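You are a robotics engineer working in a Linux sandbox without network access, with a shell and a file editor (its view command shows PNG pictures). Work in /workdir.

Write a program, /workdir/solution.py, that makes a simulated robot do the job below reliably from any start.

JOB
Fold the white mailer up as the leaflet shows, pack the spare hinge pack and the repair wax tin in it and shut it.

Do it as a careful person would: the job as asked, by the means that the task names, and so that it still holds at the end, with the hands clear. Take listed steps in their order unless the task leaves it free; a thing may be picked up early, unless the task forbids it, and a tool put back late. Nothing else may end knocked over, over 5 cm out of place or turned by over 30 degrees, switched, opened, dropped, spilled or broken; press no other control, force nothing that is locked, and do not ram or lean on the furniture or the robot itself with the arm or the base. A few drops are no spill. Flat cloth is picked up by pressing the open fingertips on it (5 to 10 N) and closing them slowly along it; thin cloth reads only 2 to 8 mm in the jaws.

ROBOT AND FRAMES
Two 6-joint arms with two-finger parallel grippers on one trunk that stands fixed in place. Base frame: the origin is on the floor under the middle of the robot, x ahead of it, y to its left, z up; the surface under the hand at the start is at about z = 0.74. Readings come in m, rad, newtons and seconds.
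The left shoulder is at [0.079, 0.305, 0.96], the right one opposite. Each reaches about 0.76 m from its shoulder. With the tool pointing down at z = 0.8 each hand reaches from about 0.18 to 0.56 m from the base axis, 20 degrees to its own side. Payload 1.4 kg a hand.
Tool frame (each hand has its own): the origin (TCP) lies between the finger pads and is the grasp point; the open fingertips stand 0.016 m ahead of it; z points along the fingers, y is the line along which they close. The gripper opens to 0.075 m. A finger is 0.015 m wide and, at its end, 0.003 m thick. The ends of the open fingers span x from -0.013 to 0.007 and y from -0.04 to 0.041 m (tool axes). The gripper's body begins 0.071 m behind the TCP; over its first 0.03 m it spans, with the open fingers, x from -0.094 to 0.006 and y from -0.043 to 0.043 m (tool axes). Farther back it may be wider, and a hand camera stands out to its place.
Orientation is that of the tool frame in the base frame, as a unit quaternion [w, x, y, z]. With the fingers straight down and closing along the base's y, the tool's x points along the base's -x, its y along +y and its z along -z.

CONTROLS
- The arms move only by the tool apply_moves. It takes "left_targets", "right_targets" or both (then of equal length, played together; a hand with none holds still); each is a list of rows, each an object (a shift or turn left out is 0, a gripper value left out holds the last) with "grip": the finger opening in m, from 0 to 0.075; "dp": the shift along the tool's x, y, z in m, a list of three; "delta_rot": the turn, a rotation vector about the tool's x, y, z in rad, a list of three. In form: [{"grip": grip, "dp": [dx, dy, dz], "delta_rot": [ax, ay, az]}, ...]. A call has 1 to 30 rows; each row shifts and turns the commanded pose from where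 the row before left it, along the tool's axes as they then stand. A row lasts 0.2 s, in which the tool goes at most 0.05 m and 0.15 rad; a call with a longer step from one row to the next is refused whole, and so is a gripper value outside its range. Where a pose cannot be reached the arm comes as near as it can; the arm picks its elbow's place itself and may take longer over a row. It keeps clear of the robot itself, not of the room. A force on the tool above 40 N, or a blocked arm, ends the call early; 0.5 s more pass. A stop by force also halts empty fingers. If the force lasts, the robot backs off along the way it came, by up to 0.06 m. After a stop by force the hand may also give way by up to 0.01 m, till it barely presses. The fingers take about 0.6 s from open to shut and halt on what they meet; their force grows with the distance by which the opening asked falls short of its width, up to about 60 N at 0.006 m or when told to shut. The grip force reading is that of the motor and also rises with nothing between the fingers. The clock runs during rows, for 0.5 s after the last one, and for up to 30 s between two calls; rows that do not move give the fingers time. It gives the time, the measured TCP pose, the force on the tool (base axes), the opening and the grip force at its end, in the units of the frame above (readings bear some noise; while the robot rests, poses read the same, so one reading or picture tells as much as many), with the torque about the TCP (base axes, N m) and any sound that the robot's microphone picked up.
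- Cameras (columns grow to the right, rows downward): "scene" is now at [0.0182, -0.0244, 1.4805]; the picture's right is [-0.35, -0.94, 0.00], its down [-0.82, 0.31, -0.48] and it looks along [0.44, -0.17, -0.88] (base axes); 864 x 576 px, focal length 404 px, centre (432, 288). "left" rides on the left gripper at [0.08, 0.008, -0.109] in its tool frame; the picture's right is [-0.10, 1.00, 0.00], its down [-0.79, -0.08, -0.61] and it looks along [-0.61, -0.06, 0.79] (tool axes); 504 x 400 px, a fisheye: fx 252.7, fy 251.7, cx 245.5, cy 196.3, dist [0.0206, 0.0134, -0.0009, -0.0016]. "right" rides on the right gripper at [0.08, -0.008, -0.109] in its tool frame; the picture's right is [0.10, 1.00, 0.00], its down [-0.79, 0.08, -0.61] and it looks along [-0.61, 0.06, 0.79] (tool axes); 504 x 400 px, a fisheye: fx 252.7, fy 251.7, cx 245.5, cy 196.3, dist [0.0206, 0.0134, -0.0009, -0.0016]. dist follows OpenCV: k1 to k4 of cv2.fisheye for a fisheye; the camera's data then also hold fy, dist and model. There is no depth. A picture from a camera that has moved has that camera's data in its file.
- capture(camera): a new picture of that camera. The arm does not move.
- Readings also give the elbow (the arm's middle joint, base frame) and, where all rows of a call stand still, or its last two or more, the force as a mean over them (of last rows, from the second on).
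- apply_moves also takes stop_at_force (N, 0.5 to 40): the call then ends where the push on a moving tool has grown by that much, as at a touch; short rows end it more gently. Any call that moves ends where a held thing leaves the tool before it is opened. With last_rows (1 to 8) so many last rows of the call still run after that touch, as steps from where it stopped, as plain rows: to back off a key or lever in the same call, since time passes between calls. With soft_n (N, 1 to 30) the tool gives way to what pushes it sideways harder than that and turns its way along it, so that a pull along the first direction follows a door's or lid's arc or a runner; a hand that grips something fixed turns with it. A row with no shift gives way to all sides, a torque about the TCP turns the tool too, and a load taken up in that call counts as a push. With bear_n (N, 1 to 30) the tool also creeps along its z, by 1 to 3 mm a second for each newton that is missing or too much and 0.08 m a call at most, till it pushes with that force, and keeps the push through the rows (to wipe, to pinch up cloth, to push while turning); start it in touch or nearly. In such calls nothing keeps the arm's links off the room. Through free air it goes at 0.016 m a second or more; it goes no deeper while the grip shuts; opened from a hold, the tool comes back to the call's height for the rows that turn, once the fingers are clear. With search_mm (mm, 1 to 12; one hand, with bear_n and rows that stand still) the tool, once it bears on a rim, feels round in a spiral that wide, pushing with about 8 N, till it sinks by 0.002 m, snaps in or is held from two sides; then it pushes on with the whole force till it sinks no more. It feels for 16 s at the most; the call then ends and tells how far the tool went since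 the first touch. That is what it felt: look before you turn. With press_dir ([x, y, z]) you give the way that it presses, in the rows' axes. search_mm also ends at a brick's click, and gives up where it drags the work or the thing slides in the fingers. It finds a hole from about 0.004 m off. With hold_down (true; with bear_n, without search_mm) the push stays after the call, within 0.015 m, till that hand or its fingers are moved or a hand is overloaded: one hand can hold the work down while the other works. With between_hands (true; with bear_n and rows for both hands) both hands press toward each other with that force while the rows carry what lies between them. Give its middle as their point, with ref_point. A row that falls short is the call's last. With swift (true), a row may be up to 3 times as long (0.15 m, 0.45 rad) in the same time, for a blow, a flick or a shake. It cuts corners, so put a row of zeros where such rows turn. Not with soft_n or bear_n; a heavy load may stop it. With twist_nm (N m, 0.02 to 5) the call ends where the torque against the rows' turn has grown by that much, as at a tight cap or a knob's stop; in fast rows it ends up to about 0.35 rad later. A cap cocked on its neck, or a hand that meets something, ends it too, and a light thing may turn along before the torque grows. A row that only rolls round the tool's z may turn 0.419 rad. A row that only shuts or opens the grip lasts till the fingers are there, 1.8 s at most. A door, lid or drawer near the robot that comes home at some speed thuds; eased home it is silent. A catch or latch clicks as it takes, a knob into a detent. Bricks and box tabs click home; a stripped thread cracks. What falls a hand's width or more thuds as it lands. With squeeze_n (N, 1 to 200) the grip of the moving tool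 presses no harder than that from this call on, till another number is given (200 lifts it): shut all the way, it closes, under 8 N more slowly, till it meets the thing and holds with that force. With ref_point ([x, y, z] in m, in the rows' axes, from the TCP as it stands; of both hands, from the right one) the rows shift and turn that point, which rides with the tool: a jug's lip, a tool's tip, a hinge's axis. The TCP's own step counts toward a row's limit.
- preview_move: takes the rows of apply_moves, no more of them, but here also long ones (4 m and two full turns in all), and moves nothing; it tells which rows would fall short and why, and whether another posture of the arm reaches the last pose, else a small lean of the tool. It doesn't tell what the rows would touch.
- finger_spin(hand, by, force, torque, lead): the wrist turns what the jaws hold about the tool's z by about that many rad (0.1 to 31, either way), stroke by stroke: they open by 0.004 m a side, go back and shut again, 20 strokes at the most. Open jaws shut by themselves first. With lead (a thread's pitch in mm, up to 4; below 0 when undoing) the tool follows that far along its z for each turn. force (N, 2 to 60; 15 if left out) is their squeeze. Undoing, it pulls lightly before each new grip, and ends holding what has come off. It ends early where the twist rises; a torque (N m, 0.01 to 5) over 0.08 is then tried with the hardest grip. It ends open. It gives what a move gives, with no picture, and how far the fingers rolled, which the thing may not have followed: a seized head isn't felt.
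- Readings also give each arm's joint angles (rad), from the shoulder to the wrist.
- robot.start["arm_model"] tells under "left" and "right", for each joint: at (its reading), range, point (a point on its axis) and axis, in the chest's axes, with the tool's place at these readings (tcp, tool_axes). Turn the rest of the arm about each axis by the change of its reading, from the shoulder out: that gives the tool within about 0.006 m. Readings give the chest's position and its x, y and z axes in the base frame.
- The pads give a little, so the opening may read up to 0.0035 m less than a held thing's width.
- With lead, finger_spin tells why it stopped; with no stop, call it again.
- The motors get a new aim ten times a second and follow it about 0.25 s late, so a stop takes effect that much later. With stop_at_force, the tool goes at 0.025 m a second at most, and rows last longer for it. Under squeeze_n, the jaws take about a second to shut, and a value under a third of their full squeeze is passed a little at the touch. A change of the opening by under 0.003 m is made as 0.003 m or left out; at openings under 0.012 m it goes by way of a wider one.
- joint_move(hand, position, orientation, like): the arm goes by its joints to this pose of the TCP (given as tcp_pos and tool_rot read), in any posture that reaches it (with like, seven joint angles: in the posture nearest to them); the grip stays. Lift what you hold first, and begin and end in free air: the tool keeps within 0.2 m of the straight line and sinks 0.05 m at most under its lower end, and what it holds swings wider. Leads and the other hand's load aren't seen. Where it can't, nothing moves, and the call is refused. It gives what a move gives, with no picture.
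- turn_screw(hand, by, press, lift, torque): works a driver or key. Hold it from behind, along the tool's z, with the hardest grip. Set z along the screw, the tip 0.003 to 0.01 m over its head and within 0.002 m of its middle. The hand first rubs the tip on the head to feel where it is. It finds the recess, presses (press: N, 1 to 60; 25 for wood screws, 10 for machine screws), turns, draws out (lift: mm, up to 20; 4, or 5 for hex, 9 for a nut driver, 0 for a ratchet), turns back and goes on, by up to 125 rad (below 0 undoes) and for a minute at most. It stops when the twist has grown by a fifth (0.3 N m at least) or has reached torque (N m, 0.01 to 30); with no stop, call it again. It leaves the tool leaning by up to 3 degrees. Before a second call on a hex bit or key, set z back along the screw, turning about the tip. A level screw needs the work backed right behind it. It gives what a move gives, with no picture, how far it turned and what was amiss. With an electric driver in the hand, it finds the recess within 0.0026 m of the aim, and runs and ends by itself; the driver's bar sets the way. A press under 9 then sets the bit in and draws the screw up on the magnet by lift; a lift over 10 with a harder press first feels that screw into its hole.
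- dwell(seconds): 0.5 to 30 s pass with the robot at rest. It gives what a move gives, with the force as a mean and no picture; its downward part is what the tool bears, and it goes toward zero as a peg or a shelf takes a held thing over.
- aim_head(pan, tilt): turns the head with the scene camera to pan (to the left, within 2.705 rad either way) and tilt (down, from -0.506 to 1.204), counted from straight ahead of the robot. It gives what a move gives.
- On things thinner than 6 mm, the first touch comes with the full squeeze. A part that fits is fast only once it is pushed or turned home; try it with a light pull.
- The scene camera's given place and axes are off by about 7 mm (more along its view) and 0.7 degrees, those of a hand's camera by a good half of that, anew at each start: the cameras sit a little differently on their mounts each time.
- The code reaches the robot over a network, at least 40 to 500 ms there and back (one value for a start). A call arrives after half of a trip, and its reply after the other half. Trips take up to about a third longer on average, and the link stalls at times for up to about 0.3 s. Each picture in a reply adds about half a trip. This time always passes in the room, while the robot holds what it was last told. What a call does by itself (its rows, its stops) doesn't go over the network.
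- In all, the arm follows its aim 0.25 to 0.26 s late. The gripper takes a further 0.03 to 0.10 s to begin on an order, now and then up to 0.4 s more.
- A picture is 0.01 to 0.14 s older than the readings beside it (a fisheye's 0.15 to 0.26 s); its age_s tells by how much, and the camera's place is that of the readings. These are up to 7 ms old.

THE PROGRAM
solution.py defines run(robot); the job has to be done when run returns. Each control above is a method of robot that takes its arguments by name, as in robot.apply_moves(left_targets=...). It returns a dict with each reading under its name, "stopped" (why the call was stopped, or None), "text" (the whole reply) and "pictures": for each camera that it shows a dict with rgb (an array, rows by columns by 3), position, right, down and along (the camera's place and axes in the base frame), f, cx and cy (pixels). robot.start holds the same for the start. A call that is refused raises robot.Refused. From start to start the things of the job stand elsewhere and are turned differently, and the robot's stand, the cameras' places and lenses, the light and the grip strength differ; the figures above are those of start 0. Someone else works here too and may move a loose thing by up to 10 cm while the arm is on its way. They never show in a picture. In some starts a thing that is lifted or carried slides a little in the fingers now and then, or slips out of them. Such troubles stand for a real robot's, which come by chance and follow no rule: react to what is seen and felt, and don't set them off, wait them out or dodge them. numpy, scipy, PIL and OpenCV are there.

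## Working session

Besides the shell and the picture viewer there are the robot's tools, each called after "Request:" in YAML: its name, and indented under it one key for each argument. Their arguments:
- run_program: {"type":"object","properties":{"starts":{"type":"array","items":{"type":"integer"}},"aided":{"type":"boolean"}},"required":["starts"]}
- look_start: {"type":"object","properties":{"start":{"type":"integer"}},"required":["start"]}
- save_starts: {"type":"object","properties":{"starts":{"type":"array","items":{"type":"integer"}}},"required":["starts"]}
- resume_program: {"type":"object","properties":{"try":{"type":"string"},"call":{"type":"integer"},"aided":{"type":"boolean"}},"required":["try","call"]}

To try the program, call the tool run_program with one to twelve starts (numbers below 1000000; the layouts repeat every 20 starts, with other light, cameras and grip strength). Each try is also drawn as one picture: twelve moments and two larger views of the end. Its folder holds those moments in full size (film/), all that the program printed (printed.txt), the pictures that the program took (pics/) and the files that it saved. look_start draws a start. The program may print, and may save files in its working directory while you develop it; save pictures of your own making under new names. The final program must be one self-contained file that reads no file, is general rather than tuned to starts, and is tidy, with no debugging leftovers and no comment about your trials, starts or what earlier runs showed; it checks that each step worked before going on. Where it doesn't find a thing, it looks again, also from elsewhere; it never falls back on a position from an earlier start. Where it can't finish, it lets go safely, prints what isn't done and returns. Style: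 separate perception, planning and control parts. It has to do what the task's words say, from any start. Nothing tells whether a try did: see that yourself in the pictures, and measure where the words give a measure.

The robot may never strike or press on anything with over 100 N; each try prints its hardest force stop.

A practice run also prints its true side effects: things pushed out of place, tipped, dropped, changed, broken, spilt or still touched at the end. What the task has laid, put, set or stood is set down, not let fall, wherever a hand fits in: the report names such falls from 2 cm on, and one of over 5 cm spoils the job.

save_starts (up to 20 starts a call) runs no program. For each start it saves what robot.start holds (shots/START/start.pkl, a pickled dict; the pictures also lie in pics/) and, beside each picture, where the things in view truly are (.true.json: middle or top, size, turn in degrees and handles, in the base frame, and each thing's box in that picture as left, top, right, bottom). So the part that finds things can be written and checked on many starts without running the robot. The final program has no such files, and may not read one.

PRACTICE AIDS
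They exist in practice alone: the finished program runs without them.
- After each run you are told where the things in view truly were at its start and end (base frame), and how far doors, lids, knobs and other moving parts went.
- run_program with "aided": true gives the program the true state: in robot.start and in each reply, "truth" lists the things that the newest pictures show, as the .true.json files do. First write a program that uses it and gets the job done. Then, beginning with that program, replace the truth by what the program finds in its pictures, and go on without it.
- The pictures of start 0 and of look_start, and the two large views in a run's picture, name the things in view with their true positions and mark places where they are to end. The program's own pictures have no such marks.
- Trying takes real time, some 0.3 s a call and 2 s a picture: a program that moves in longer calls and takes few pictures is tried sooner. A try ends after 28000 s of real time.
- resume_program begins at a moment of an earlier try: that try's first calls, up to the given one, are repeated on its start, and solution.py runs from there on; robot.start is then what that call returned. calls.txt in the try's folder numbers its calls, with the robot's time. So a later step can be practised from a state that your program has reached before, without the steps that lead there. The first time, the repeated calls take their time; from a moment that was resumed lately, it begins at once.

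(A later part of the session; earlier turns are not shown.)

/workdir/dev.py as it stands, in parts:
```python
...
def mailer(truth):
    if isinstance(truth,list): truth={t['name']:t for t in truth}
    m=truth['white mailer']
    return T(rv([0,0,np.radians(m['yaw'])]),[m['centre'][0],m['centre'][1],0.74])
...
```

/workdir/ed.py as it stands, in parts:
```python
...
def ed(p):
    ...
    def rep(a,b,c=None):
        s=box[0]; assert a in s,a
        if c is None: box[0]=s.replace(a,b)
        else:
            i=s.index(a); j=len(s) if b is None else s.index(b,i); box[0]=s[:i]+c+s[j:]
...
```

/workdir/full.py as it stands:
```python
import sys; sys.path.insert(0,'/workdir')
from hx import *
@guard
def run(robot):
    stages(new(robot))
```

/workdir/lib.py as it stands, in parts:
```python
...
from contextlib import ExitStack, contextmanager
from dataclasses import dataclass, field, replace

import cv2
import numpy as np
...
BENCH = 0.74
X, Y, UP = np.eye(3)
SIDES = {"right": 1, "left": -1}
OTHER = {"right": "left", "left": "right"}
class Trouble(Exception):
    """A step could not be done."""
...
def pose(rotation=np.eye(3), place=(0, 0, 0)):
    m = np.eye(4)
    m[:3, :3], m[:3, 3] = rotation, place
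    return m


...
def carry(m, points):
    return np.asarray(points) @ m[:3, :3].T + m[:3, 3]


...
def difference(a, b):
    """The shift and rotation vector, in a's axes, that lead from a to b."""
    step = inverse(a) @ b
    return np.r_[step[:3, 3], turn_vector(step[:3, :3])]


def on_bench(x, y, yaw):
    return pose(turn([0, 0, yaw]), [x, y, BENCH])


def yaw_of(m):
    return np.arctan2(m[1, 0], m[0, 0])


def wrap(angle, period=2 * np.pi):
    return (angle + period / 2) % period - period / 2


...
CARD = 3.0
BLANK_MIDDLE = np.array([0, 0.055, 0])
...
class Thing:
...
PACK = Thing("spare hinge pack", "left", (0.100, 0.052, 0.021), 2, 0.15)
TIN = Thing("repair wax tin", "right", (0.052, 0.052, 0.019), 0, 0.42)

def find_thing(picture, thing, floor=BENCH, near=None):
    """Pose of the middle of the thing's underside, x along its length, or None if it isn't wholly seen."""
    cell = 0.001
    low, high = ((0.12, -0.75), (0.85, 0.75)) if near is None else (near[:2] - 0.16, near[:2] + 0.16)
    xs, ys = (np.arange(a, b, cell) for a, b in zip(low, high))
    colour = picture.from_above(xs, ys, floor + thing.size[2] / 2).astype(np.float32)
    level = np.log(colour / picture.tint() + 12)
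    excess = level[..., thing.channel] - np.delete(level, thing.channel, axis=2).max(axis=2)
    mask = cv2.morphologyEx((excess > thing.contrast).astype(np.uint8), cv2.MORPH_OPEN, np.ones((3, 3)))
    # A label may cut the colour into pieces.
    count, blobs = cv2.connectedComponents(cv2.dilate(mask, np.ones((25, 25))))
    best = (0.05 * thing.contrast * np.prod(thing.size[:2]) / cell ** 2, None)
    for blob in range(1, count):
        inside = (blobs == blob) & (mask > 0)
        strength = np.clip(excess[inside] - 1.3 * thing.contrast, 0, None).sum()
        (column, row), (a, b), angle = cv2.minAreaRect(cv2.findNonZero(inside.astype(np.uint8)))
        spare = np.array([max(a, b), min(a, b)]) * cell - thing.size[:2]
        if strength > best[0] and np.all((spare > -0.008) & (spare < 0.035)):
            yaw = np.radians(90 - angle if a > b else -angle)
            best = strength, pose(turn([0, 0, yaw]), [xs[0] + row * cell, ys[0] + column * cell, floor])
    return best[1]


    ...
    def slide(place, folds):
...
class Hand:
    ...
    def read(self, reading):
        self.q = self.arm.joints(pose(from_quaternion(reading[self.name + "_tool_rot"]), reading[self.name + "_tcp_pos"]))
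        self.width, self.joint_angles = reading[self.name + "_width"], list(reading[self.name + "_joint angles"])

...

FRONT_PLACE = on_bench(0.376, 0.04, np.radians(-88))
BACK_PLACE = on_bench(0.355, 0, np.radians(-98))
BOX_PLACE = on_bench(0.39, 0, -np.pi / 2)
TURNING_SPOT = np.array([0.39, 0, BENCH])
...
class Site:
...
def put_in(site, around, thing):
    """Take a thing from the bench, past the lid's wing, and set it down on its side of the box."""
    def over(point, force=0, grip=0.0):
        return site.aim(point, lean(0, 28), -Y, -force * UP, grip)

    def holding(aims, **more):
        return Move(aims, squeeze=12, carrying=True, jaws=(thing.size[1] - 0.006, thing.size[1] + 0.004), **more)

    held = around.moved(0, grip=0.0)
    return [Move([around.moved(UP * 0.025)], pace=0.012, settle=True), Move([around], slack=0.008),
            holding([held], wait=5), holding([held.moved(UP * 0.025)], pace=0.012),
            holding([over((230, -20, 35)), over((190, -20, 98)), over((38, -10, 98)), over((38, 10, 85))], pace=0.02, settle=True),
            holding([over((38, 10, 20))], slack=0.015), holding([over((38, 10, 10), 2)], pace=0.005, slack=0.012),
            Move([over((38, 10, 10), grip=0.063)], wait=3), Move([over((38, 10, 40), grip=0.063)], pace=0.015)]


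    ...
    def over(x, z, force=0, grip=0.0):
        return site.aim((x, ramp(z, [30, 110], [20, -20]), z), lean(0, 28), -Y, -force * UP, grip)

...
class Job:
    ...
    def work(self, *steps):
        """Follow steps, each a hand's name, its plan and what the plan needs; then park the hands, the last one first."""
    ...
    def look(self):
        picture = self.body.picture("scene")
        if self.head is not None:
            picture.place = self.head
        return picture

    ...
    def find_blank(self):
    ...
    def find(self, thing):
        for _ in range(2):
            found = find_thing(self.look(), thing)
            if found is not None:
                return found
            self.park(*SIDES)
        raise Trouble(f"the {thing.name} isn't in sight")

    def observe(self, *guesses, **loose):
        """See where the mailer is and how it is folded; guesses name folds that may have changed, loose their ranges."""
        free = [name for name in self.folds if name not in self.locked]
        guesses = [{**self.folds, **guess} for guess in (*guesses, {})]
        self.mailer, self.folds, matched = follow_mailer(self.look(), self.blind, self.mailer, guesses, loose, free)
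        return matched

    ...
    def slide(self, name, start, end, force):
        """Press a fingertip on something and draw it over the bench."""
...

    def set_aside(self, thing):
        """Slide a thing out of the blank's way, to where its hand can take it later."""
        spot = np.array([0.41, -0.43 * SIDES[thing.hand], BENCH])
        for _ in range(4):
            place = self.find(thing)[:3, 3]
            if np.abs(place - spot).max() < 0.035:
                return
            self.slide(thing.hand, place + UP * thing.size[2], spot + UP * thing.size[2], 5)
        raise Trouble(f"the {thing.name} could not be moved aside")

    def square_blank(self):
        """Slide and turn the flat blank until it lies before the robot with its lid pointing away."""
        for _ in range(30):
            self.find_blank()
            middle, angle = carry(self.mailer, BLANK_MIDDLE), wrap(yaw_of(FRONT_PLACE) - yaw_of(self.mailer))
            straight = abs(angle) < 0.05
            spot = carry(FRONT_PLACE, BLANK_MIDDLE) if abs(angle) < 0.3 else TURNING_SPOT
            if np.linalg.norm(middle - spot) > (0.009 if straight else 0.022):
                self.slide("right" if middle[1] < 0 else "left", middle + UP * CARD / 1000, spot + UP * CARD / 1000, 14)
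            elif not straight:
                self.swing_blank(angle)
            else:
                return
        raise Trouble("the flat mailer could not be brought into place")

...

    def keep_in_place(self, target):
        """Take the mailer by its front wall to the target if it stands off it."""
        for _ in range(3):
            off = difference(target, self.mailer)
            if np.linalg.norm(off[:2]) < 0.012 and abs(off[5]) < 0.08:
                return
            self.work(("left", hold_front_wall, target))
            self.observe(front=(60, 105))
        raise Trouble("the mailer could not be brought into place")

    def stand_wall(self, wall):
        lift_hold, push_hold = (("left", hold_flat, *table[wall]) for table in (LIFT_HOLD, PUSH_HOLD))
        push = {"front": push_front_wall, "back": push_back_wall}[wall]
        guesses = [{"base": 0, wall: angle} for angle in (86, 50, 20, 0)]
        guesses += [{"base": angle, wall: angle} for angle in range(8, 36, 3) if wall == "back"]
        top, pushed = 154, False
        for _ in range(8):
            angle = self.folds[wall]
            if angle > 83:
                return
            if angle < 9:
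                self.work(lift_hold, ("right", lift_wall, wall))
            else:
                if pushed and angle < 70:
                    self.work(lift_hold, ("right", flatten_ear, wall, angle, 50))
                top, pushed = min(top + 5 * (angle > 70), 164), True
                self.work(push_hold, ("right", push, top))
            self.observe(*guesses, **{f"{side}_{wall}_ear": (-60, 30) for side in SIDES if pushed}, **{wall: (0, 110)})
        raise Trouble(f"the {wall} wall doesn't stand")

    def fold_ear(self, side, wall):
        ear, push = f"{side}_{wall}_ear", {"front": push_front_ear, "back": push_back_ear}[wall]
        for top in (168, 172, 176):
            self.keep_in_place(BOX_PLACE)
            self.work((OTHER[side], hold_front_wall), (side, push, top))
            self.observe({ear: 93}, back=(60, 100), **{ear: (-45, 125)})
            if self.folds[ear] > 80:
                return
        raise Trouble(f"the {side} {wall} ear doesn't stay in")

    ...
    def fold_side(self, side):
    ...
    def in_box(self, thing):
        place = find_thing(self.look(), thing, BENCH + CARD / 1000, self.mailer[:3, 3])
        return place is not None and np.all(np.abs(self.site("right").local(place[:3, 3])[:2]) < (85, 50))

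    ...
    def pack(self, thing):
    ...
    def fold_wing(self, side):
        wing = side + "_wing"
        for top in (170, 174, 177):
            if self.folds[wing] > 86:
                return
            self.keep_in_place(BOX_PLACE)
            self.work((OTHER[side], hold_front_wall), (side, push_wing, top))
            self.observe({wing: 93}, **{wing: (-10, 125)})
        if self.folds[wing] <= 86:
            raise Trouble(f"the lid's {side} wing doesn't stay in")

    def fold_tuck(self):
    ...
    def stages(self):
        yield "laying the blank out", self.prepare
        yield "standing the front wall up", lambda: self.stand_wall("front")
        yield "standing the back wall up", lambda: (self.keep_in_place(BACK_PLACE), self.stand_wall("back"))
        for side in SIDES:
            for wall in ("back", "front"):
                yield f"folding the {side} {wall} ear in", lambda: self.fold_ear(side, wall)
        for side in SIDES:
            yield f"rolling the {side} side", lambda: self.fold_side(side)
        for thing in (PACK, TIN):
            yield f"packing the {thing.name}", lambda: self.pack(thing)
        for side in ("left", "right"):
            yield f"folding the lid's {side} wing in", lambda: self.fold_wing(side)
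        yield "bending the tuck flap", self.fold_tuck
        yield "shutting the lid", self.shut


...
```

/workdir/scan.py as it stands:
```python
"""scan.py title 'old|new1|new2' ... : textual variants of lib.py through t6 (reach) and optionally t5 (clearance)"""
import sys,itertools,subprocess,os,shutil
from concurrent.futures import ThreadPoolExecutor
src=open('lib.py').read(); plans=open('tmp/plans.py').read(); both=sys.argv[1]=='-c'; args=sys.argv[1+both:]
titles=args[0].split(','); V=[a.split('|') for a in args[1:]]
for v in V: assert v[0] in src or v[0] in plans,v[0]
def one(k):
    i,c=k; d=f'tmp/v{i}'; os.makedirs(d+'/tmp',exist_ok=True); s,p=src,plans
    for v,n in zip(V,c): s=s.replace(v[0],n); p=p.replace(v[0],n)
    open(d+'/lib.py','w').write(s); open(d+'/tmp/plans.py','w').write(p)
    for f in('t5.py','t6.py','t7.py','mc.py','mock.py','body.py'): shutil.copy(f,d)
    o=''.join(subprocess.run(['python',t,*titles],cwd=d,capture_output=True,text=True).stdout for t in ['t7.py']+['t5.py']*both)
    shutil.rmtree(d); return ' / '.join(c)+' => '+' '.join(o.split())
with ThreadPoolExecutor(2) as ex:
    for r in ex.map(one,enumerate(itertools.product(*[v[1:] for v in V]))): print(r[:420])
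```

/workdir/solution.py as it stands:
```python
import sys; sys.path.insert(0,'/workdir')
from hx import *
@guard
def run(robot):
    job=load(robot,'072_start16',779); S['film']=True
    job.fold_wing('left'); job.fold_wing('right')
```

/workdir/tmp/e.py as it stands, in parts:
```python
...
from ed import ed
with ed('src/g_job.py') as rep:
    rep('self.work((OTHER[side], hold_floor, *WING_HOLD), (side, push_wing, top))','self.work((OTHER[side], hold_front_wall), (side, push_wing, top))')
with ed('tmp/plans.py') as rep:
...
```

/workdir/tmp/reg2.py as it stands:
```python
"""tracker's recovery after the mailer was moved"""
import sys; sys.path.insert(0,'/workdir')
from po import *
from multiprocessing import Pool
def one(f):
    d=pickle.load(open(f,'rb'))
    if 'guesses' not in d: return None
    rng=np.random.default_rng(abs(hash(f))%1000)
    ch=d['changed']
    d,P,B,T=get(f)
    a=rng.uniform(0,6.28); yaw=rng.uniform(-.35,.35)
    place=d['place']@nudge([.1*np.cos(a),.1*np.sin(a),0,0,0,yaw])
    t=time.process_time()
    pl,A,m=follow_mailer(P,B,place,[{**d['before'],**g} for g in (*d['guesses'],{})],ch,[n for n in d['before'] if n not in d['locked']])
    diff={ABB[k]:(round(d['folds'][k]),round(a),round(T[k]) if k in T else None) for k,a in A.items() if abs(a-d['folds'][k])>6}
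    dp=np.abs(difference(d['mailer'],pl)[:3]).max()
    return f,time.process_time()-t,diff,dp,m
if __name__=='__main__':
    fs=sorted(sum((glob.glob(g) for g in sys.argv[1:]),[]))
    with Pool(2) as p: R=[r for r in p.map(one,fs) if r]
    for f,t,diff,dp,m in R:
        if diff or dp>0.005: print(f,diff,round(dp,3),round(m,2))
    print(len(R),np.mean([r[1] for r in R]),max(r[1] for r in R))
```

```bash
cd /workdir && python - <<'E'
from ed import ed
with ed('src/d_perception.py') as rep:
    rep('''def find_thing(picture, thing, floor=BENCH, near=None):
    """Pose of the middle of the thing's underside, x along its length, or None if it isn't wholly seen."""''',
'''def find_thing(picture, thing, floor=BENCH, near=None, hidden=0.008):
    """Pose of the middle of the thing's underside, x along its length, or None if more of it is hidden."""''')
    rep("(spare > -0.008)","(spare > -hidden)")
with ed('src/f_plans.py') as rep:
    rep("holding([over((38, 10, 20))], slack=0.015), holding([over((38, 10, 10), 2)], pace=0.005, slack=0.012),",
        "holding([over((38, 10, 20))], slack=0.02), holding([over((38, 10, 10), 2)], pace=0.005),")
with ed('src/f_planning.py') as rep:
    rep('''FRONT_PLACE = on_bench(0.376, 0.04, np.radians(-88))
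BACK_PLACE = on_bench(0.355, 0, np.radians(-98))
''','''WALL_PLACES = {"front": on_bench(0.376, 0.04, np.radians(-88)), "back": on_bench(0.355, 0, np.radians(-98))}
''')
with ed('src/g_job.py') as rep:
    rep('''        """Slide a thing out of the blank's way, to where its hand can take it later."""
        spot = np.array([0.41, -0.43 * SIDES[thing.hand], BENCH])
        for _ in range(4):
            place = self.find(thing)[:3, 3]
            if np.abs(place - spot).max() < 0.035:
                return
            self.slide(thing.hand, place + UP * thing.size[2], spot + UP * thing.size[2], 5)
''','''        """Slide a thing out of the mailer's way, to where its hand can take it. Returns its pose."""
        spot, height = np.array([0.41, -0.43 * SIDES[thing.hand], BENCH]), UP * thing.size[2]
        for _ in range(5):
            place = self.find(thing)
            if np.abs(place[:3, 3] - spot).max() < leeway:
                return place
            self.slide(thing.hand, place[:3, 3] + height, spot + height, 5)
''')
    rep("def set_aside(self, thing):","def set_aside(self, thing, leeway=0.035):")
    rep('''        for _ in range(30):
            self.find_blank()
            middle, angle = carry(self.mailer, BLANK_MIDDLE), wrap(yaw_of(FRONT_PLACE) - yaw_of(self.mailer))
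            straight = abs(angle) < 0.05
            spot = carry(FRONT_PLACE, BLANK_MIDDLE) if abs(angle) < 0.3 else TURNING_SPOT
''','''        target = WALL_PLACES["front"]
        for _ in range(30):
            self.find_blank()
            middle, angle = carry(self.mailer, BLANK_MIDDLE), wrap(yaw_of(target) - yaw_of(self.mailer))
            straight = abs(angle) < 0.05
            spot = carry(target, BLANK_MIDDLE) if abs(angle) < 0.3 else TURNING_SPOT
''')
    rep('''    def keep_in_place(self, target):
        """Take the mailer by its front wall to the target if it stands off it."""
        for _ in range(3):
            off = difference(target, self.mailer)
            if np.linalg.norm(off[:2]) < 0.012 and abs(off[5]) < 0.08:
                return
            self.work(("left", hold_front_wall, target))
            self.observe(front=(60, 105))
''','''    def keep_in_place(self, target=BOX_PLACE, leeway=0.012):
        """Take the mailer to the target if it stands off it: by its front wall, once that is up."""
        for _ in range(4):
            off = difference(target, self.mailer)
            if np.linalg.norm(off[:2]) < leeway and abs(off[5]) < 6.5 * leeway:
                return
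            if self.folds["front"] > 55:
                self.work(("left", hold_front_wall, target))
                self.observe(front=(60, 105))
            else:
                self.square_blank()
                self.observe()
''')
    rep('''            if angle > 83:
                return
            if angle < 9:
''','''            if angle > 83:
                return
            if self.folds["base"] == 0:
                self.keep_in_place(WALL_PLACES[wall], 0.015 if angle < 9 else 0.03)
            if angle < 9:
''')
    rep('''        for top in (168, 172, 176):
            self.keep_in_place(BOX_PLACE)
            self.work((OTHER[side], hold_front_wall), (side, push, top))
            self.observe({ear: 93}, back=(60, 100), **{ear: (-45, 125)})
            if self.folds[ear] > 80:
                return
''','''        top = 168
        for _ in range(5):
            self.keep_in_place(BOX_PLACE)
            self.work((OTHER[side], hold_front_wall), (side, push, top))
            self.observe({ear: 93}, back=(60, 100), **{ear: (-45, 125)})
            if self.folds[ear] > 80:
                return
            top = min(top + 4 * (self.folds[ear] > 65), 176)
''')
    rep("place = find_thing(self.look(), thing, BENCH + CARD / 1000, self.mailer[:3, 3])","place = find_thing(self.look(), thing, BENCH + CARD / 1000, self.mailer[:3, 3], hidden=0.035)")
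    rep("            place = self.find(thing)\n            with self.using","            place = self.set_aside(thing, 0.06)\n            with self.using")
    rep('''        wing = side + "_wing"
        for top in (170, 174, 177):
            if self.folds[wing] > 86:
                return
            self.keep_in_place(BOX_PLACE)
            self.work((OTHER[side], hold_front_wall), (side, push_wing, top))
            self.observe({wing: 93}, **{wing: (-10, 125)})
        if self.folds[wing] <= 86:
            raise Trouble(f"the lid's {side} wing doesn't stay in")
''','''        wing, top = side + "_wing", 170
        for _ in range(5):
            self.keep_in_place(BOX_PLACE)
            self.work((OTHER[side], hold_front_wall), (side, push_wing, top))
            self.observe({wing: 93}, **{wing: (-10, 125)})
            if self.folds[wing] > 86:
                return
            top = min(top + 4 * (self.folds[wing] > 70), 177)
        raise Trouble(f"the lid's {side} wing doesn't stay in")
''')
    rep('''        yield "laying the blank out", self.prepare
        yield "standing the front wall up", lambda: self.stand_wall("front")
        yield "standing the back wall up", lambda: (self.keep_in_place(BACK_PLACE), self.stand_wall("back"))
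        for side in SIDES:
            for wall in ("back", "front"):
                yield f"folding the {side} {wall} ear in", lambda: self.fold_ear(side, wall)
        for side in SIDES:
            yield f"rolling the {side} side", lambda: self.fold_side(side)
        for thing in (PACK, TIN):
            yield f"packing the {thing.name}", lambda: self.pack(thing)
        for side in ("left", "right"):
            yield f"folding the lid's {side} wing in", lambda: self.fold_wing(side)
''','''        """The job's stages in their order, each with its name."""
        yield "laying the blank out", self.prepare
        for wall in ("front", "back"):
            yield f"standing the {wall} wall up", partial(self.stand_wall, wall)
        for side in SIDES:
            for wall in ("back", "front"):
                yield f"folding the {side} {wall} ear in", partial(self.fold_ear, side, wall)
        for side in SIDES:
            yield f"rolling the {side} side", partial(self.fold_side, side)
        for thing in (PACK, TIN):
            yield f"packing the {thing.name}", partial(self.pack, thing)
        for side in ("left", "right"):
            yield f"folding the lid's {side} wing in", partial(self.fold_wing, side)
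''')
with ed('src/a_geometry.py') as rep:
    rep("from dataclasses import dataclass, field, replace\n","from dataclasses import dataclass, field, replace\nfrom functools import partial\n")
s=open('src/g_job.py').read().replace("self.keep_in_place(BOX_PLACE)","self.keep_in_place()"); open('src/g_job.py','w').write(s)
E
sh build.sh; grep -n "FRONT_PLACE\|BACK_PLACE" lib.py t5.py t6.py t7.py scan.py tmp/plans.py mock.py hx.py | cut -c1-200; python -c "import lib"
```

```text
tmp/plans.py:1:A=FRONT_PLACE; B=BACK_PLACE; L,R_='left','right'
```

```bash
cd /workdir && sed -i "1s/.*/A=WALL_PLACES['front']; B=WALL_PLACES['back']; L,R_='left','right'/" tmp/plans.py && sed -i 's/WING_HOLD/ROLL_HOLD/g' tmp/plans.py
cp full.py solution.py
```

```text
(no output)
```

Request:
run_program:
  starts: [1,3,5,8,9,12]
  aided: true

```text
start 1: the program ran to its end; ended at 2029 s after 875 calls; force stops 0; side effects: none; picture: runs/077_start1/film.png
truly, at the start (base frame, m): white mailer middle [0.379, -0.145, 0.741], turned -97.0 degrees; spare hinge pack middle [0.357, 0.299, 0.75], turned -124.0 degrees; white mailer inside top [0.383, -0.145, 0.743], turned -97.0 degrees; repair wax tin middle [0.56, -0.416, 0.749], turned 115.0 degrees; white mailer left front ear middle [0.298, 0.001, 0.741], turned to -0.0 degrees (shut 90.0, open 0.0); white mailer left wall top middle [0.401, 0.031, 0.741], turned to 0.0 degrees (shut 90.0, open 0.0); white mailer left outer wall middle [0.396, -0.005, 0.741], turned to 0.0 degrees (shut 90.0, open 0.0); white mailer left inner wall middle [0.405, 0.066, 0.741], turned to 0.0 degrees (shut 90.0, open 0.0); white mailer front wall middle [0.281, -0.132, 0.741], turned to 0.0 degrees (shut 90.0, open 0.0);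 white mailer left back ear middle [0.492, -0.023, 0.741], turned to 0.0 degrees (shut 90.0, open 0.0); white mailer right inner wall middle [0.352, -0.355, 0.741], turned to 0.0 degrees (shut 90.0, open 0.0); white mailer back wall middle [0.477, -0.157, 0.741], turned to -0.0 degrees (shut 90.0, open 0.0); white mailer right wall top middle [0.357, -0.32, 0.741], turned to 0.0 degrees (shut 90.0, open 0.0); white mailer right front ear middle [0.265, -0.266, 0.741], turned to -0.0 degrees (shut 90.0, open 0.0); white mailer right outer wall middle [0.361, -0.284, 0.741], turned to 0.0 degrees (shut 90.0, open 0.0); white mailer left lid wing middle [0.59, -0.049, 0.741], turned to 0.0 degrees (shut 90.0, open 0.0)
truly, at the end (base frame, m): white mailer middle [0.387, -0.003, 0.741], turned -91.0 degrees; spare hinge pack middle [0.391, 0.036, 0.753], turned 179.0 degrees; white mailer right wall top middle [0.386, -0.108, 0.807], turned to 88.7 degrees (shut 90.0, open 0.0); white mailer right outer wall middle [0.386, -0.111, 0.774], turned to 89.6 degrees (shut 90.0, open 0.0)
truly, parts that move: white mailer left front ear turns from 90 (shut) to 0 (open) degrees: -0 at the start, -47.7 to 171 on the way, 89.6 at the end; white mailer left wall top turns from 90 (shut) to 0 (open) degrees: 0 at the start, -0.4 to 99.5 on the way, 89.7 at the end; white mailer left outer wall turns from 90 (shut) to 0 (open) degrees: 0 at the start, -0.3 to 90.4 on the way, 89.6 at the end; white mailer left inner wall turns from 90 (shut) to 0 (open) degrees: 0 at the start, -0.1 to 107.4 on the way, 89.6 at the end; white mailer front wall turns from 90 (shut) to 0 (open) degrees: 0 at the start, 0 to 152.6 on the way, 89.6 at the end; white mailer left back ear turns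 from 90 (shut) to 0 (open) degrees: 0 at the start, -28.5 to 172 on the way, 89.6 at the end; white mailer right inner wall turns from 90 (shut) to 0 (open) degrees: 0 at the start, 0 to 110.6 on the way, 90.7 at the end; white mailer back wall turns from 90 (shut) to 0 (open) degrees: -0 at the start, -0 to 148.9 on the way, 90.5 at the end

start 3: the program ran to its end; ended at 1025 s after 487 calls; force stops 0; side effects: none; picture: runs/077_start3/film.png
truly, at the start (base frame, m): white mailer middle [0.368, 0.092, 0.741], turned -108.0 degrees; spare hinge pack middle [0.538, 0.346, 0.75], turned 157.0 degrees; white mailer inside top [0.372, 0.09, 0.743], turned -108.0 degrees; repair wax tin middle [0.377, -0.23, 0.749], turned 2.0 degrees; white mailer right front ear middle [0.233, -0.006, 0.741], turned to -0.0 degrees (shut 90.0, open 0.0); white mailer right outer wall middle [0.324, -0.042, 0.741], turned to 0.0 degrees (shut 90.0, open 0.0); white mailer right wall top middle [0.313, -0.076, 0.741], turned to 0.0 degrees (shut 90.0, open 0.0); white mailer right inner wall middle [0.301, -0.11, 0.741], turned to 0.0 degrees (shut 90.0, open 0.0); white mailer front wall middle [0.274, 0.123, 0.741], turned to 0.0 degrees (shut 90.0, open 0.0); white mailer right back ear middle [0.419, -0.067, 0.741], turned to 0.0 degrees (shut 90.0, open 0.0); white mailer back wall middle [0.462, 0.061, 0.741], turned to -0.0 degrees (shut 90.0, open 0.0); white mailer right lid wing middle [0.518, -0.086, 0.741], turned to 0.0 degrees (shut 90.0, open 0.0); white mailer left front ear middle [0.317, 0.25, 0.741], turned to -0.0 degrees (shut 90.0, open 0.0); white mailer left outer wall middle [0.412, 0.226, 0.741], turned to 0.0 degrees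 (shut 90.0, open 0.0); white mailer lid middle [0.555, 0.03, 0.741], turned to 0.0 degrees (shut 90.0, open 0.0); white mailer left inner wall middle [0.434, 0.293, 0.741], turned to 0.0 degrees (shut 90.0, open 0.0)
truly, at the end (base frame, m): white mailer middle [0.183, -0.323, 0.803], turned -90.0 degrees; spare hinge pack middle [0.411, 0.428, 0.75], turned 166.0 degrees; white mailer inside top [0.186, -0.323, 0.8], turned -90.0 degrees; repair wax tin middle [0.416, -0.441, 0.749], turned -28.0 degrees; white mailer right front ear middle [0.199, -0.429, 0.85], turned to 88.6 degrees (shut 90.0, open 0.0); white mailer right wall top middle [0.232, -0.472, 0.823], turned to 50.3 degrees (shut 90.0, open 0.0); white mailer right inner wall middle [0.246, -0.442, 0.828], turned to 58.8 degrees (shut 90.0, open 0.0); white mailer right outer wall middle [0.206, -0.452, 0.813], turned to 50.2 degrees (shut 90.0, open 0.0); white mailer front wall middle [0.188, -0.323, 0.878], turned to 88.9 degrees (shut 90.0, open 0.0); white mailer right back ear middle [0.238, -0.43, 0.771], turned to 85.4 degrees (shut 90.0, open 0.0); white mailer right lid wing middle [0.339, -0.444, 0.742], turned to 1.2 degrees (shut 90.0, open 0.0); white mailer back wall middle [0.24, -0.323, 0.742], turned to 68.6 degrees (shut 90.0, open 0.0); white mailer left front ear middle [0.198, -0.219, 0.85], turned to 91.6 degrees (shut 90.0, open 0.0); white mailer lid middle [0.337, -0.323, 0.742], turned to -0.3 degrees (shut 90.0, open 0.0); white mailer left back ear middle [0.238, -0.209, 0.77], turned to 72.6 degrees (shut 90.0, open 0.0); white mailer left outer wall middle [0.183, -0.182, 0.803], turned to 0.1 degrees (shut 90.0, open 0.0)
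truly, parts that move: white mailer right front ear turns from 90 (shut) to 0 (open) degrees: -0 at the start, -57.2 to 170.4 on the way, 88.6 at the end; white mailer right outer wall turns from 90 (shut) to 0 (open) degrees: 0 at the start, -7.4 to 90.4 on the way, 50.2 at the end; white mailer right wall top turns from 90 (shut) to 0 (open) degrees: 0 at the start, 0 to 98.6 on the way, 50.3 at the end; white mailer right inner wall turns from 90 (shut) to 0 (open) degrees: 0 at the start, 0 to 110.8 on the way, 58.8 at the end; white mailer front wall turns from 90 (shut) to 0 (open) degrees: 0 at the start, 0 to 155.4 on the way, 88.9 at the end; white mailer right back ear turns from 90 (shut) to 0 (open) degrees: 0 at the start, -28.3 to 171.4 on the way, 85.4 at the end; white mailer back wall turns from 90 (shut) to 0 (open) degrees: -0 at the start, -0 to 148.5 on the way, 68.6 at the end; white mailer right lid wing turns from 90 (shut) to 0 (open) degrees: 0 at the start, 0 to 10.9 on the way, 1.2 at the end

start 5: the program ran to its end; ended at 1636 s after 756 calls; force stops 0; side effects: none; picture: runs/077_start5/film.png
truly, at the start (base frame, m): white mailer middle [0.454, -0.075, 0.741], turned -114.0 degrees; spare hinge pack middle [0.586, 0.37, 0.75], turned 87.0 degrees; white mailer inside top [0.457, -0.077, 0.743], turned -114.0 degrees; repair wax tin middle [0.489, -0.4, 0.749], turned 53.0 degrees; white mailer right outer wall middle [0.397, -0.204, 0.741], turned to 0.0 degrees (shut 90.0, open 0.0); white mailer right front ear middle [0.31, -0.159, 0.741], turned to -0.0 degrees (shut 90.0, open 0.0); white mailer right wall top middle [0.383, -0.237, 0.741], turned to 0.0 degrees (shut 90.0, open 0.0); white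 mailer right inner wall middle [0.368, -0.269, 0.741], turned to 0.0 degrees (shut 90.0, open 0.0); white mailer right back ear middle [0.489, -0.238, 0.741], turned to 0.0 degrees (shut 90.0, open 0.0); white mailer front wall middle [0.363, -0.035, 0.741], turned to 0.0 degrees (shut 90.0, open 0.0); white mailer back wall middle [0.545, -0.115, 0.741], turned to -0.0 degrees (shut 90.0, open 0.0); white mailer right lid wing middle [0.586, -0.266, 0.741], turned to 0.0 degrees (shut 90.0, open 0.0); white mailer lid middle [0.634, -0.154, 0.741], turned to 0.0 degrees (shut 90.0, open 0.0); white mailer left front ear middle [0.419, 0.088, 0.741], turned to -0.0 degrees (shut 90.0, open 0.0); white mailer left outer wall middle [0.511, 0.054, 0.741], turned to 0.0 degrees (shut 90.0, open 0.0); white mailer left back ear middle [0.598, 0.009, 0.741], turned to 0.0 degrees (shut 90.0, open 0.0)
truly, at the end (base frame, m): white mailer middle [0.39, -0.008, 0.741], turned -89.0 degrees; spare hinge pack middle [0.397, 0.033, 0.753], turned 2.0 degrees; white mailer right wall top middle [0.392, -0.113, 0.806], turned to 90.6 degrees (shut 90.0, open 0.0); white mailer right outer wall middle [0.392, -0.116, 0.774], turned to 89.6 degrees (shut 90.0, open 0.0)
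truly, parts that move: white mailer right outer wall turns from 90 (shut) to 0 (open) degrees: 0 at the start, -6 to 90.5 on the way, 89.6 at the end; white mailer right front ear turns from 90 (shut) to 0 (open) degrees: -0 at the start, -70.8 to 171.4 on the way, 89.6 at the end; white mailer right wall top turns from 90 (shut) to 0 (open) degrees: 0 at the start, 0 to 99.1 on the way, 90.6 at the end; white mailer right inner wall turns from 90 (shut) to 0 (open) degrees: 0 at the start, 0 to 108.3 on the way, 88.8 at the end; white mailer right back ear turns from 90 (shut) to 0 (open) degrees: 0 at the start, -27.9 to 171.6 on the way, 89.6 at the end; white mailer front wall turns from 90 (shut) to 0 (open) degrees: 0 at the start, 0 to 159 on the way, 89.4 at the end; white mailer back wall turns from 90 (shut) to 0 (open) degrees: -0 at the start, -0 to 148.4 on the way, 90.6 at the end; white mailer right lid wing turns from 90 (shut) to 0 (open) degrees: 0 at the start, 0 to 168.2 on the way, 89.1 at the end

start 8: the program ran to its end; ended at 1772 s after 848 calls; force stops 0; side effects: spares hinges broken; picture: runs/077_start8/film.png
truly, at the start (base frame, m): white mailer middle [0.391, -0.033, 0.741], turned 129.0 degrees; spare hinge pack middle [0.477, 0.303, 0.75], turned -29.0 degrees; white mailer inside top [0.387, -0.036, 0.743], turned 129.0 degrees; repair wax tin middle [0.433, -0.363, 0.749], turned -72.0 degrees; white mailer right outer wall middle [0.303, 0.077, 0.741], turned to 0.0 degrees (shut 90.0, open 0.0); white mailer right wall top middle [0.28, 0.105, 0.741], turned to 0.0 degrees (shut 90.0, open 0.0); white mailer right front ear middle [0.383, 0.133, 0.741], turned to -0.0 degrees (shut 90.0,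 open 0.0); white mailer right inner wall middle [0.258, 0.132, 0.741], turned to 0.0 degrees (shut 90.0, open 0.0); white mailer right back ear middle [0.23, 0.011, 0.741], turned to 0.0 degrees (shut 90.0, open 0.0); white mailer front wall middle [0.468, 0.028, 0.741], turned to 0.0 degrees (shut 90.0, open 0.0); white mailer back wall middle [0.313, -0.095, 0.741], turned to -0.0 degrees (shut 90.0, open 0.0); white mailer right lid wing middle [0.16, -0.062, 0.741], turned to 0.0 degrees (shut 90.0, open 0.0); white mailer lid middle [0.237, -0.156, 0.741], turned to -0.0 degrees (shut 90.0, open 0.0); white mailer left lid wing middle [0.312, -0.252, 0.741], turned to 0.0 degrees (shut 90.0, open 0.0); white mailer left outer wall middle [0.479, -0.143, 0.741], turned to 0.0 degrees (shut 90.0, open 0.0); white mailer left front ear middle [0.551, -0.078, 0.741], turned to -0.0 degrees (shut 90.0, open 0.0)
truly, at the end (base frame, m): white mailer middle [0.381, -0.002, 0.741], turned -88.0 degrees; spare hinge pack middle [0.383, 0.038, 0.753], turned 4.0 degrees; white mailer right wall top middle [0.385, -0.107, 0.807], turned to 90.2 degrees (shut 90.0, open 0.0); white mailer left wall top middle [0.377, 0.103, 0.807], turned to 89.4 degrees (shut 90.0, open 0.0); white mailer right outer wall middle [0.385, -0.11, 0.774], turned to 89.6 degrees (shut 90.0, open 0.0)
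truly, parts that move: white mailer right outer wall turns from 90 (shut) to 0 (open) degrees: 0 at the start, -5.4 to 90.4 on the way, 89.6 at the end; white mailer right wall top turns from 90 (shut) to 0 (open) degrees: 0 at the start, 0 to 99.2 on the way, 90.2 at the end; white mailer right front ear turns from 90 (shut) to 0 (open) degrees: -0 at the start, -58 to 170.6 on the way, 89.6 at the end; white mailer right inner wall turns from 90 (shut) to 0 (open) degrees: 0 at the start, 0 to 108.3 on the way, 89.2 at the end; white mailer right back ear turns from 90 (shut) to 0 (open) degrees: 0 at the start, -28 to 171.6 on the way, 89.6 at the end; white mailer front wall turns from 90 (shut) to 0 (open) degrees: 0 at the start, 0 to 155.4 on the way, 89.4 at the end; white mailer back wall turns from 90 (shut) to 0 (open) degrees: -0 at the start, -0 to 148.5 on the way, 90.9 at the end; white mailer right lid wing turns from 90 (shut) to 0 (open) degrees: 0 at the start, 0 to 170.6 on the way, 89.6 at the end

start 9: the program ran to its end; ended at 1581 s after 789 calls; force stops 1, the hardest at 40 N; side effects: none; picture: runs/077_start9/film.png
truly, at the start (base frame, m): white mailer middle [0.374, 0.016, 0.741], turned -153.0 degrees; spare hinge pack middle [0.341, 0.231, 0.75], turned 154.0 degrees; white mailer inside top [0.376, 0.012, 0.743], turned -153.0 degrees; repair wax tin middle [0.37, -0.34, 0.749], turned 65.0 degrees; white mailer right back ear middle [0.299, -0.133, 0.741], turned to 0.0 degrees (shut 90.0, open 0.0); white mailer front wall middle [0.329, 0.103, 0.741], turned to 0.0 degrees (shut 90.0, open 0.0); white mailer right lid wing middle [0.357, -0.216, 0.741], turned to 0.0 degrees (shut 90.0, open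 0.0); white mailer right outer wall middle [0.249, -0.049, 0.741], turned to -0.0 degrees (shut 90.0, open 0.0); white mailer right wall top middle [0.217, -0.065, 0.741], turned to -0.0 degrees (shut 90.0, open 0.0); white mailer right front ear middle [0.209, 0.041, 0.741], turned to -0.0 degrees (shut 90.0, open 0.0); white mailer back wall middle [0.419, -0.073, 0.741], turned to -0.0 degrees (shut 90.0, open 0.0); white mailer right inner wall middle [0.185, -0.082, 0.741], turned to -0.0 degrees (shut 90.0, open 0.0); white mailer left front ear middle [0.449, 0.164, 0.741], turned to -0.0 degrees (shut 90.0, open 0.0); white mailer lid middle [0.464, -0.159, 0.741], turned to 0.0 degrees (shut 90.0, open 0.0); white mailer left outer wall middle [0.499, 0.08, 0.741], turned to 0.0 degrees (shut 90.0, open 0.0); white mailer left wall top middle [0.531, 0.097, 0.741], turned to 0.0 degrees (shut 90.0, open 0.0)
truly, at the end (base frame, m): white mailer middle [0.385, 0.001, 0.741], turned -92.0 degrees; spare hinge pack middle [0.391, 0.039, 0.753], turned 178.0 degrees; white mailer right wall top middle [0.382, -0.104, 0.807], turned to 89.4 degrees (shut 90.0, open 0.0)
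truly, parts that move: white mailer right back ear turns from 90 (shut) to 0 (open) degrees: 0 at the start, -28.2 to 169.6 on the way, 89.6 at the end; white mailer front wall turns from 90 (shut) to 0 (open) degrees: 0 at the start, 0 to 158 on the way, 89.7 at the end; white mailer right lid wing turns from 90 (shut) to 0 (open) degrees: 0 at the start, 0 to 167.8 on the way, 90 at the end; white mailer right outer wall turns from 90 (shut) to 0 (open) degrees: -0 at the start, -5.9 to 90.4 on the way, 89.6 at the end; white mailer right wall top turns from 90 (shut) to 0 (open) degrees: -0 at the start, -0 to 98.9 on the way, 89.4 at the end; white mailer right front ear turns from 90 (shut) to 0 (open) degrees: -0 at the start, -67.4 to 171.6 on the way, 89.6 at the end; white mailer back wall turns from 90 (shut) to 0 (open) degrees: -0 at the start, -0 to 148.5 on the way, 90.5 at the end; white mailer right inner wall turns from 90 (shut) to 0 (open) degrees: -0 at the start, -0 to 106 on the way, 90 at the end

start 12: the program ran to its end; ended at 1635 s after 746 calls; force stops 0; side effects: none; picture: runs/077_start12/film.png
truly, at the start (base frame, m): white mailer middle [0.355, 0.054, 0.741], turned -63.0 degrees; spare hinge pack middle [0.229, 0.362, 0.75], turned 115.0 degrees; white mailer inside top [0.358, 0.056, 0.743], turned -63.0 degrees; repair wax tin middle [0.442, -0.303, 0.749], turned 129.0 degrees; white mailer left back ear middle [0.38, 0.218, 0.741], turned to 0.0 degrees (shut 90.0, open 0.0); white mailer left outer wall middle [0.29, 0.179, 0.741], turned to 0.0 degrees (shut 90.0, open 0.0); white mailer left wall top middle [0.274, 0.211, 0.741], turned to 0.0 degrees (shut 90.0, open 0.0); white mailer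 left inner wall middle [0.258, 0.242, 0.741], turned to 0.0 degrees (shut 90.0, open 0.0); white mailer right front ear middle [0.33, -0.111, 0.741], turned to -0.0 degrees (shut 90.0, open 0.0); white mailer back wall middle [0.443, 0.099, 0.741], turned to -0.0 degrees (shut 90.0, open 0.0); white mailer left lid wing middle [0.475, 0.252, 0.741], turned to 0.0 degrees (shut 90.0, open 0.0); white mailer left front ear middle [0.206, 0.129, 0.741], turned to -0.0 degrees (shut 90.0, open 0.0); white mailer right outer wall middle [0.419, -0.072, 0.741], turned to 0.0 degrees (shut 90.0, open 0.0); white mailer right wall top middle [0.436, -0.104, 0.741], turned to 0.0 degrees (shut 90.0, open 0.0); white mailer lid middle [0.529, 0.144, 0.741], turned to 0.0 degrees (shut 90.0, open 0.0); white mailer front wall middle [0.267, 0.008, 0.741], turned to 0.0 degrees (shut 90.0, open 0.0)
truly, at the end (base frame, m): white mailer middle [0.388, -0.001, 0.741], turned -88.0 degrees; spare hinge pack middle [0.392, 0.039, 0.753], turned -178.0 degrees; white mailer left wall top middle [0.384, 0.105, 0.806], turned to 93.1 degrees (shut 90.0, open 0.0)
truly, parts that move: white mailer left back ear turns from 90 (shut) to 0 (open) degrees: 0 at the start, -27.5 to 172 on the way, 89.6 at the end; white mailer left outer wall turns from 90 (shut) to 0 (open) degrees: 0 at the start, -0.4 to 90.4 on the way, 89.6 at the end; white mailer left wall top turns from 90 (shut) to 0 (open) degrees: 0 at the start, -0.3 to 98.5 on the way, 93.1 at the end; white mailer left inner wall turns from 90 (shut) to 0 (open) degrees: 0 at the start, 0 to 104.5 on the way, 86.3 at the end; white mailer right front ear turns from 90 (shut) to 0 (open) degrees: -0 at the start, -59.3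 to 171.2 on the way, 89.6 at the end; white mailer back wall turns from 90 (shut) to 0 (open) degrees: -0 at the start, -0 to 148.6 on the way, 90.7 at the end; white mailer left lid wing turns from 90 (shut) to 0 (open) degrees: 0 at the start, 0 to 170 on the way, 89.7 at the end; white mailer left front ear turns from 90 (shut) to 0 (open) degrees: -0 at the start, -59 to 171.9 on the way, 89.6 at the end
```

```bash
cd /workdir; for s in 1 3 5 8 9 12; do echo; echo "== $s"; tr -s ' ' < runs/077_start$s/printed.txt | sed 's/ see [-0-9,]*([-0-9,]*) m[0-9]*/:/' | paste -sd' ' | sed 's/  */ /g; s/push_//g; s/hold_front_wall/HFW/g'; done
```

```text
== 1
: 155 r lift_wall front : F14? rfe14(16) 185 r front_wall : F86? rfe-23 lfe-27 225 l HFW : F86? 238 r lift_wall back : O23? F83? B22? rbe10(14) 270 r back_wall : O0? B85? rbe-3 lbe-9? 305 l HFW : F86? 318 r back_ear 168 : B83? rw6? rbe31? 342 r back_ear : B75? rbe91? 366 l HFW : F87? 381 r front_ear 168 : B75? rfe94 402 l back_ear 168 : B71? lbe98? 426 l front_ear 168 : B71? lfe99? 450 l straighten_back_wall : B86? 462 r lift_side : ro8 rt13 485 r roll_side : ro88 rt83(70) ri26? 516 r seat_side : rt90(70) ri90(109) 528 r lock_side : rt90(69) ri90(109) 542 r seat_side : rt90(70) ri90(109) 554 r lock_side : rt90(75) ri90(104) 568 r seat_side ! 572 heard: click, click : 579 l HFW : F90? 591 l lift_side : lo6? lt15 616 l roll_side : lo88? lt84? li12? 647 l seat_side ! 651 heard: click, click : 658 pack left : at [-38. 5. 13.] 178.0 0 680 pack right : at [42. 4. 12.] 133.0 0 701 l wing 170 : lw94? 740 r wing 170 the right hand is held back by 22 mm : rw32(30) 777 r wing : rw89 809 r bend_tuck 83 : T38? 831 r shut_lid : L57? T108? side L90 T75 {'lid': 92, 'tuck': 0} END 875 t2029 @387,-2,741,-91 

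== 3
: 115 r lift_wall front : F14? rfe16? 146 r front_wall : F86? rfe-29 lfe-32 179 l HFW : F86? 192 r lift_wall back : B24? 224 r back_wall : B84? rbe-4 lbe-10? 258 l HFW : F86? 271 r back_ear 168 : B73? rbe90? 295 r front_ear 168 : B73? rfe91? 316 l back_ear 168 : B63? lbe94? 339 l front_ear 168 : B63? lfe94(92) lbe98? 360 l straighten_back_wall : B84? lbe103? 375 l HFW : F87? 387 r lift_side : ro6? rt15 411 l straighten_back_wall : B84? 422 r roll_side : rbe91(85) ro43(52) rt55(50) ri66(59) 455 l HFW ! 457 left hand out of reach, approached as far as the arm can: row 9 (row 9: the arm would meet the robot's body; short by 0.014 m and 0.017 rad) a move was cut short: out of reach : F59(89) B85(71) rbe91(85) ro42(51) ri64(59) 463 l HFW ! 465 left hand out of reach, approached as far as the arm can: row 12 (row 12: the arm would meet the robot's body; short by 0.023 m and 0.035 rad) a move was cut short: out of reach : F59(89) B84(69) rfe96? rbe91(85) ro41(50) ri64(59) lbe100(72) 471 l HFW ! 473 left hand out of reach, approached as far as the arm can: row 14 (row 14: the arm would meet the robot's body; short by 0.019 m and 0.017 rad) a move was cut short: out of reach : F60(89) B85(69) rfe103? rbe91(85) ro42(50) ri65(59) lbe100(73) 479 l HFW ! 481 left hand out of reach, approached as far as the arm can: row 15 (row 15: the arm would meet the robot's body; short by 0.017 m and 0.017 rad) a move was cut short: out of reach : F60(89) B86(69) rfe108? rbe91(85) ro43(50) ri64(59) lbe100(73) TROUBLE 487 the mailer could not be brought into place 

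== 5
: 170 r lift_wall front : F13? rfe12(15) 201 r front_wall : F89? rfe-35 lfe-35 234 l HFW : F89? 246 r lift_wall back : B24? rbe3(16) 277 r back_wall : B84? rbe-4 lbe-9? 309 l HFW : F89? 324 r back_ear 168 : B73? rbe91? 349 r front_ear 168 : B73? rfe95 370 l back_ear 168 : B74? lbe92? 396 l front_ear 168 : B73? rbe97? lfe94? lbe96? 417 l straighten_back_wall : B85? rbe101? lbe90? 429 r lift_side : ro5 rt15 452 l HFW : F90? lbe100? 465 r roll_side ! 485 heard: click, click : B87? rfe96(90) ro88? rt84(80) ri12? 496 r seat_side : 508 l lift_side : lo6? lt14 534 l roll_side : lo87? lt44? li45? 564 l seat_side ! 569 heard: click, click : 576 pack left : at [-33. 6. 13.] 1.0 0 597 pack right : at [48. -0. 12.] 66.0 0 616 l wing 170 : lw95? 652 r wing 170 : rw89? 686 r bend_tuck 83 : T39? 708 r shut_lid : L61? T108? side L91 T78 {'lid': 91, 'tuck': 0} END 756 t1636 @388,-5,741,-89 

== 8
: 258 r lift_wall front : F13? rfe14 287 r front_wall : F86? rfe-27 lfe-32 320 l HFW : F87? 334 r lift_wall back : O23? F83? B23? rbe11(14) 366 r back_wall : O0? B84? rbe-4 lbe-9? 400 l HFW : F87? 415 r back_ear 168 : B72? rbe90? 438 r front_ear 168 : B72? rfe90 460 l back_ear 168 : B66? lbe93? 483 l front_ear 168 : B66? lfe94(92) 505 l straighten_back_wall : B84? 517 r lift_side : ro7(6) rt13 542 l straighten_back_wall : B84? 554 r roll_side : ro88? rt84(77) ri22? 586 r seat_side ! 590 heard: click, click : B88? 597 l lift_side : lo6 lt14 620 l roll_side : lo88? lt53(80) li42? 651 l seat_side ! 656 heard: click, click : 663 pack left ! 676 heard: crack : at [-40. 4. 13.] 4.0 0 683 pack right : at [43. 2. 12.] -59.0 0 703 l wing 170 : lw89 740 r wing 170 : rw90 780 r bend_tuck 83 : T39? 803 r shut_lid : L58? T108? side L90 T78 {'lid': 91, 'tuck': 88} END 848 t1772 @381,-2,741,-88 

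== 9
: 146 r lift_wall front : F13? rfe12(15) 175 r front_wall : F87? rfe-31 lfe-33 214 l HFW : F88? 226 r lift_wall back the right hand's jaws stand at 0.0 mm : B-1? rbe9? 252 r lift_wall back : B22? rbe12(21) 284 r back_wall : B84? L1? rbe-2(-4) lbe-9? 316 l HFW : F88? 330 r back_ear 168 : B72? rbe90? 352 r front_ear 168 : B73? rfe92 374 l back_ear 168 : B67? lbe98? 396 l front_ear 168 : B67? lfe99? 422 l straighten_back_wall : B84? 435 r lift_side : ro5 rt14 459 l straighten_back_wall : B84? 470 r roll_side ! 489 heard: click, click : B87? T-1? ro89? rt84? ri23? 500 r seat_side : 511 l lift_side : lo6? lt14 536 l roll_side ! 547 stopped in row 5 (left hand): the force on the tool passed its limit at 40 N (the readings are from after the stop); the commanded pose is now the measured one a move was cut short: stopped in row 5 (left hand): the force on the tool passed its limit at 40 N (the readings are from after the stop); the commanded pose is now the measured one : lo6? li3 556 l roll_side : lo88? lt53? li45? 589 l seat_side ! 595 heard: click, click : 602 pack left : at [-36. 2. 13.] 177.0 0 623 pack right : at [45. 1. 12.] 66.0 0 642 l wing 170 : lw89? 684 r wing 170 : rw91 722 r bend_tuck 83 : T42? 745 r shut_lid : L62? T108? side L90 T78 {'lid': 92, 'tuck': 0} END 789 t1581 @385,1,741,-92 

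== 12
: 122 r lift_wall front : F14? rfe16 152 r front_wall : F87? rfe-31 lfe-31 186 l HFW : F87? 199 r lift_wall back : B24? 230 r back_wall : B84? rbe-4 lbe-10? 262 l HFW : F87? 274 r back_ear 168 : B83? rw5? rbe30? 297 r back_ear : B74? rbe85? 322 l HFW : F87? 336 r front_ear 168 : B73? rfe93 357 l back_ear 168 : B69? lbe97? 380 l front_ear 168 : B70? lfe95(93) 402 l straighten_back_wall : B85? 413 r lift_side : ro7? rt13 437 r roll_side : ro88? rt85? ri23? 467 r seat_side ! 471 heard: click, click : 478 l lift_side : lo5 lt15 li4 501 l roll_side : lo89? lt56(78) li46? 534 l seat_side ! 538 heard: click, click : 545 pack left ! 552 stopped in row 4 (left hand): the held thing left the tool; the commanded pose is now the measured one a move was cut short: stopped in row 4 (left hand): the held thing left the tool; the commanded pose is now the measured one : : at [-42. 6. 13.] -179.0 0 582 pack right : at [36. -0. 12.] 134.0 0 606 l wing 170 : lw89 641 r wing 170 : rw92? 679 r bend_tuck 83 : T38? 702 r shut_lid : L56? T108? side L90 T75 {'lid': 91, 'tuck': 0} END 746 t1635 @388,0,741,-88 
```

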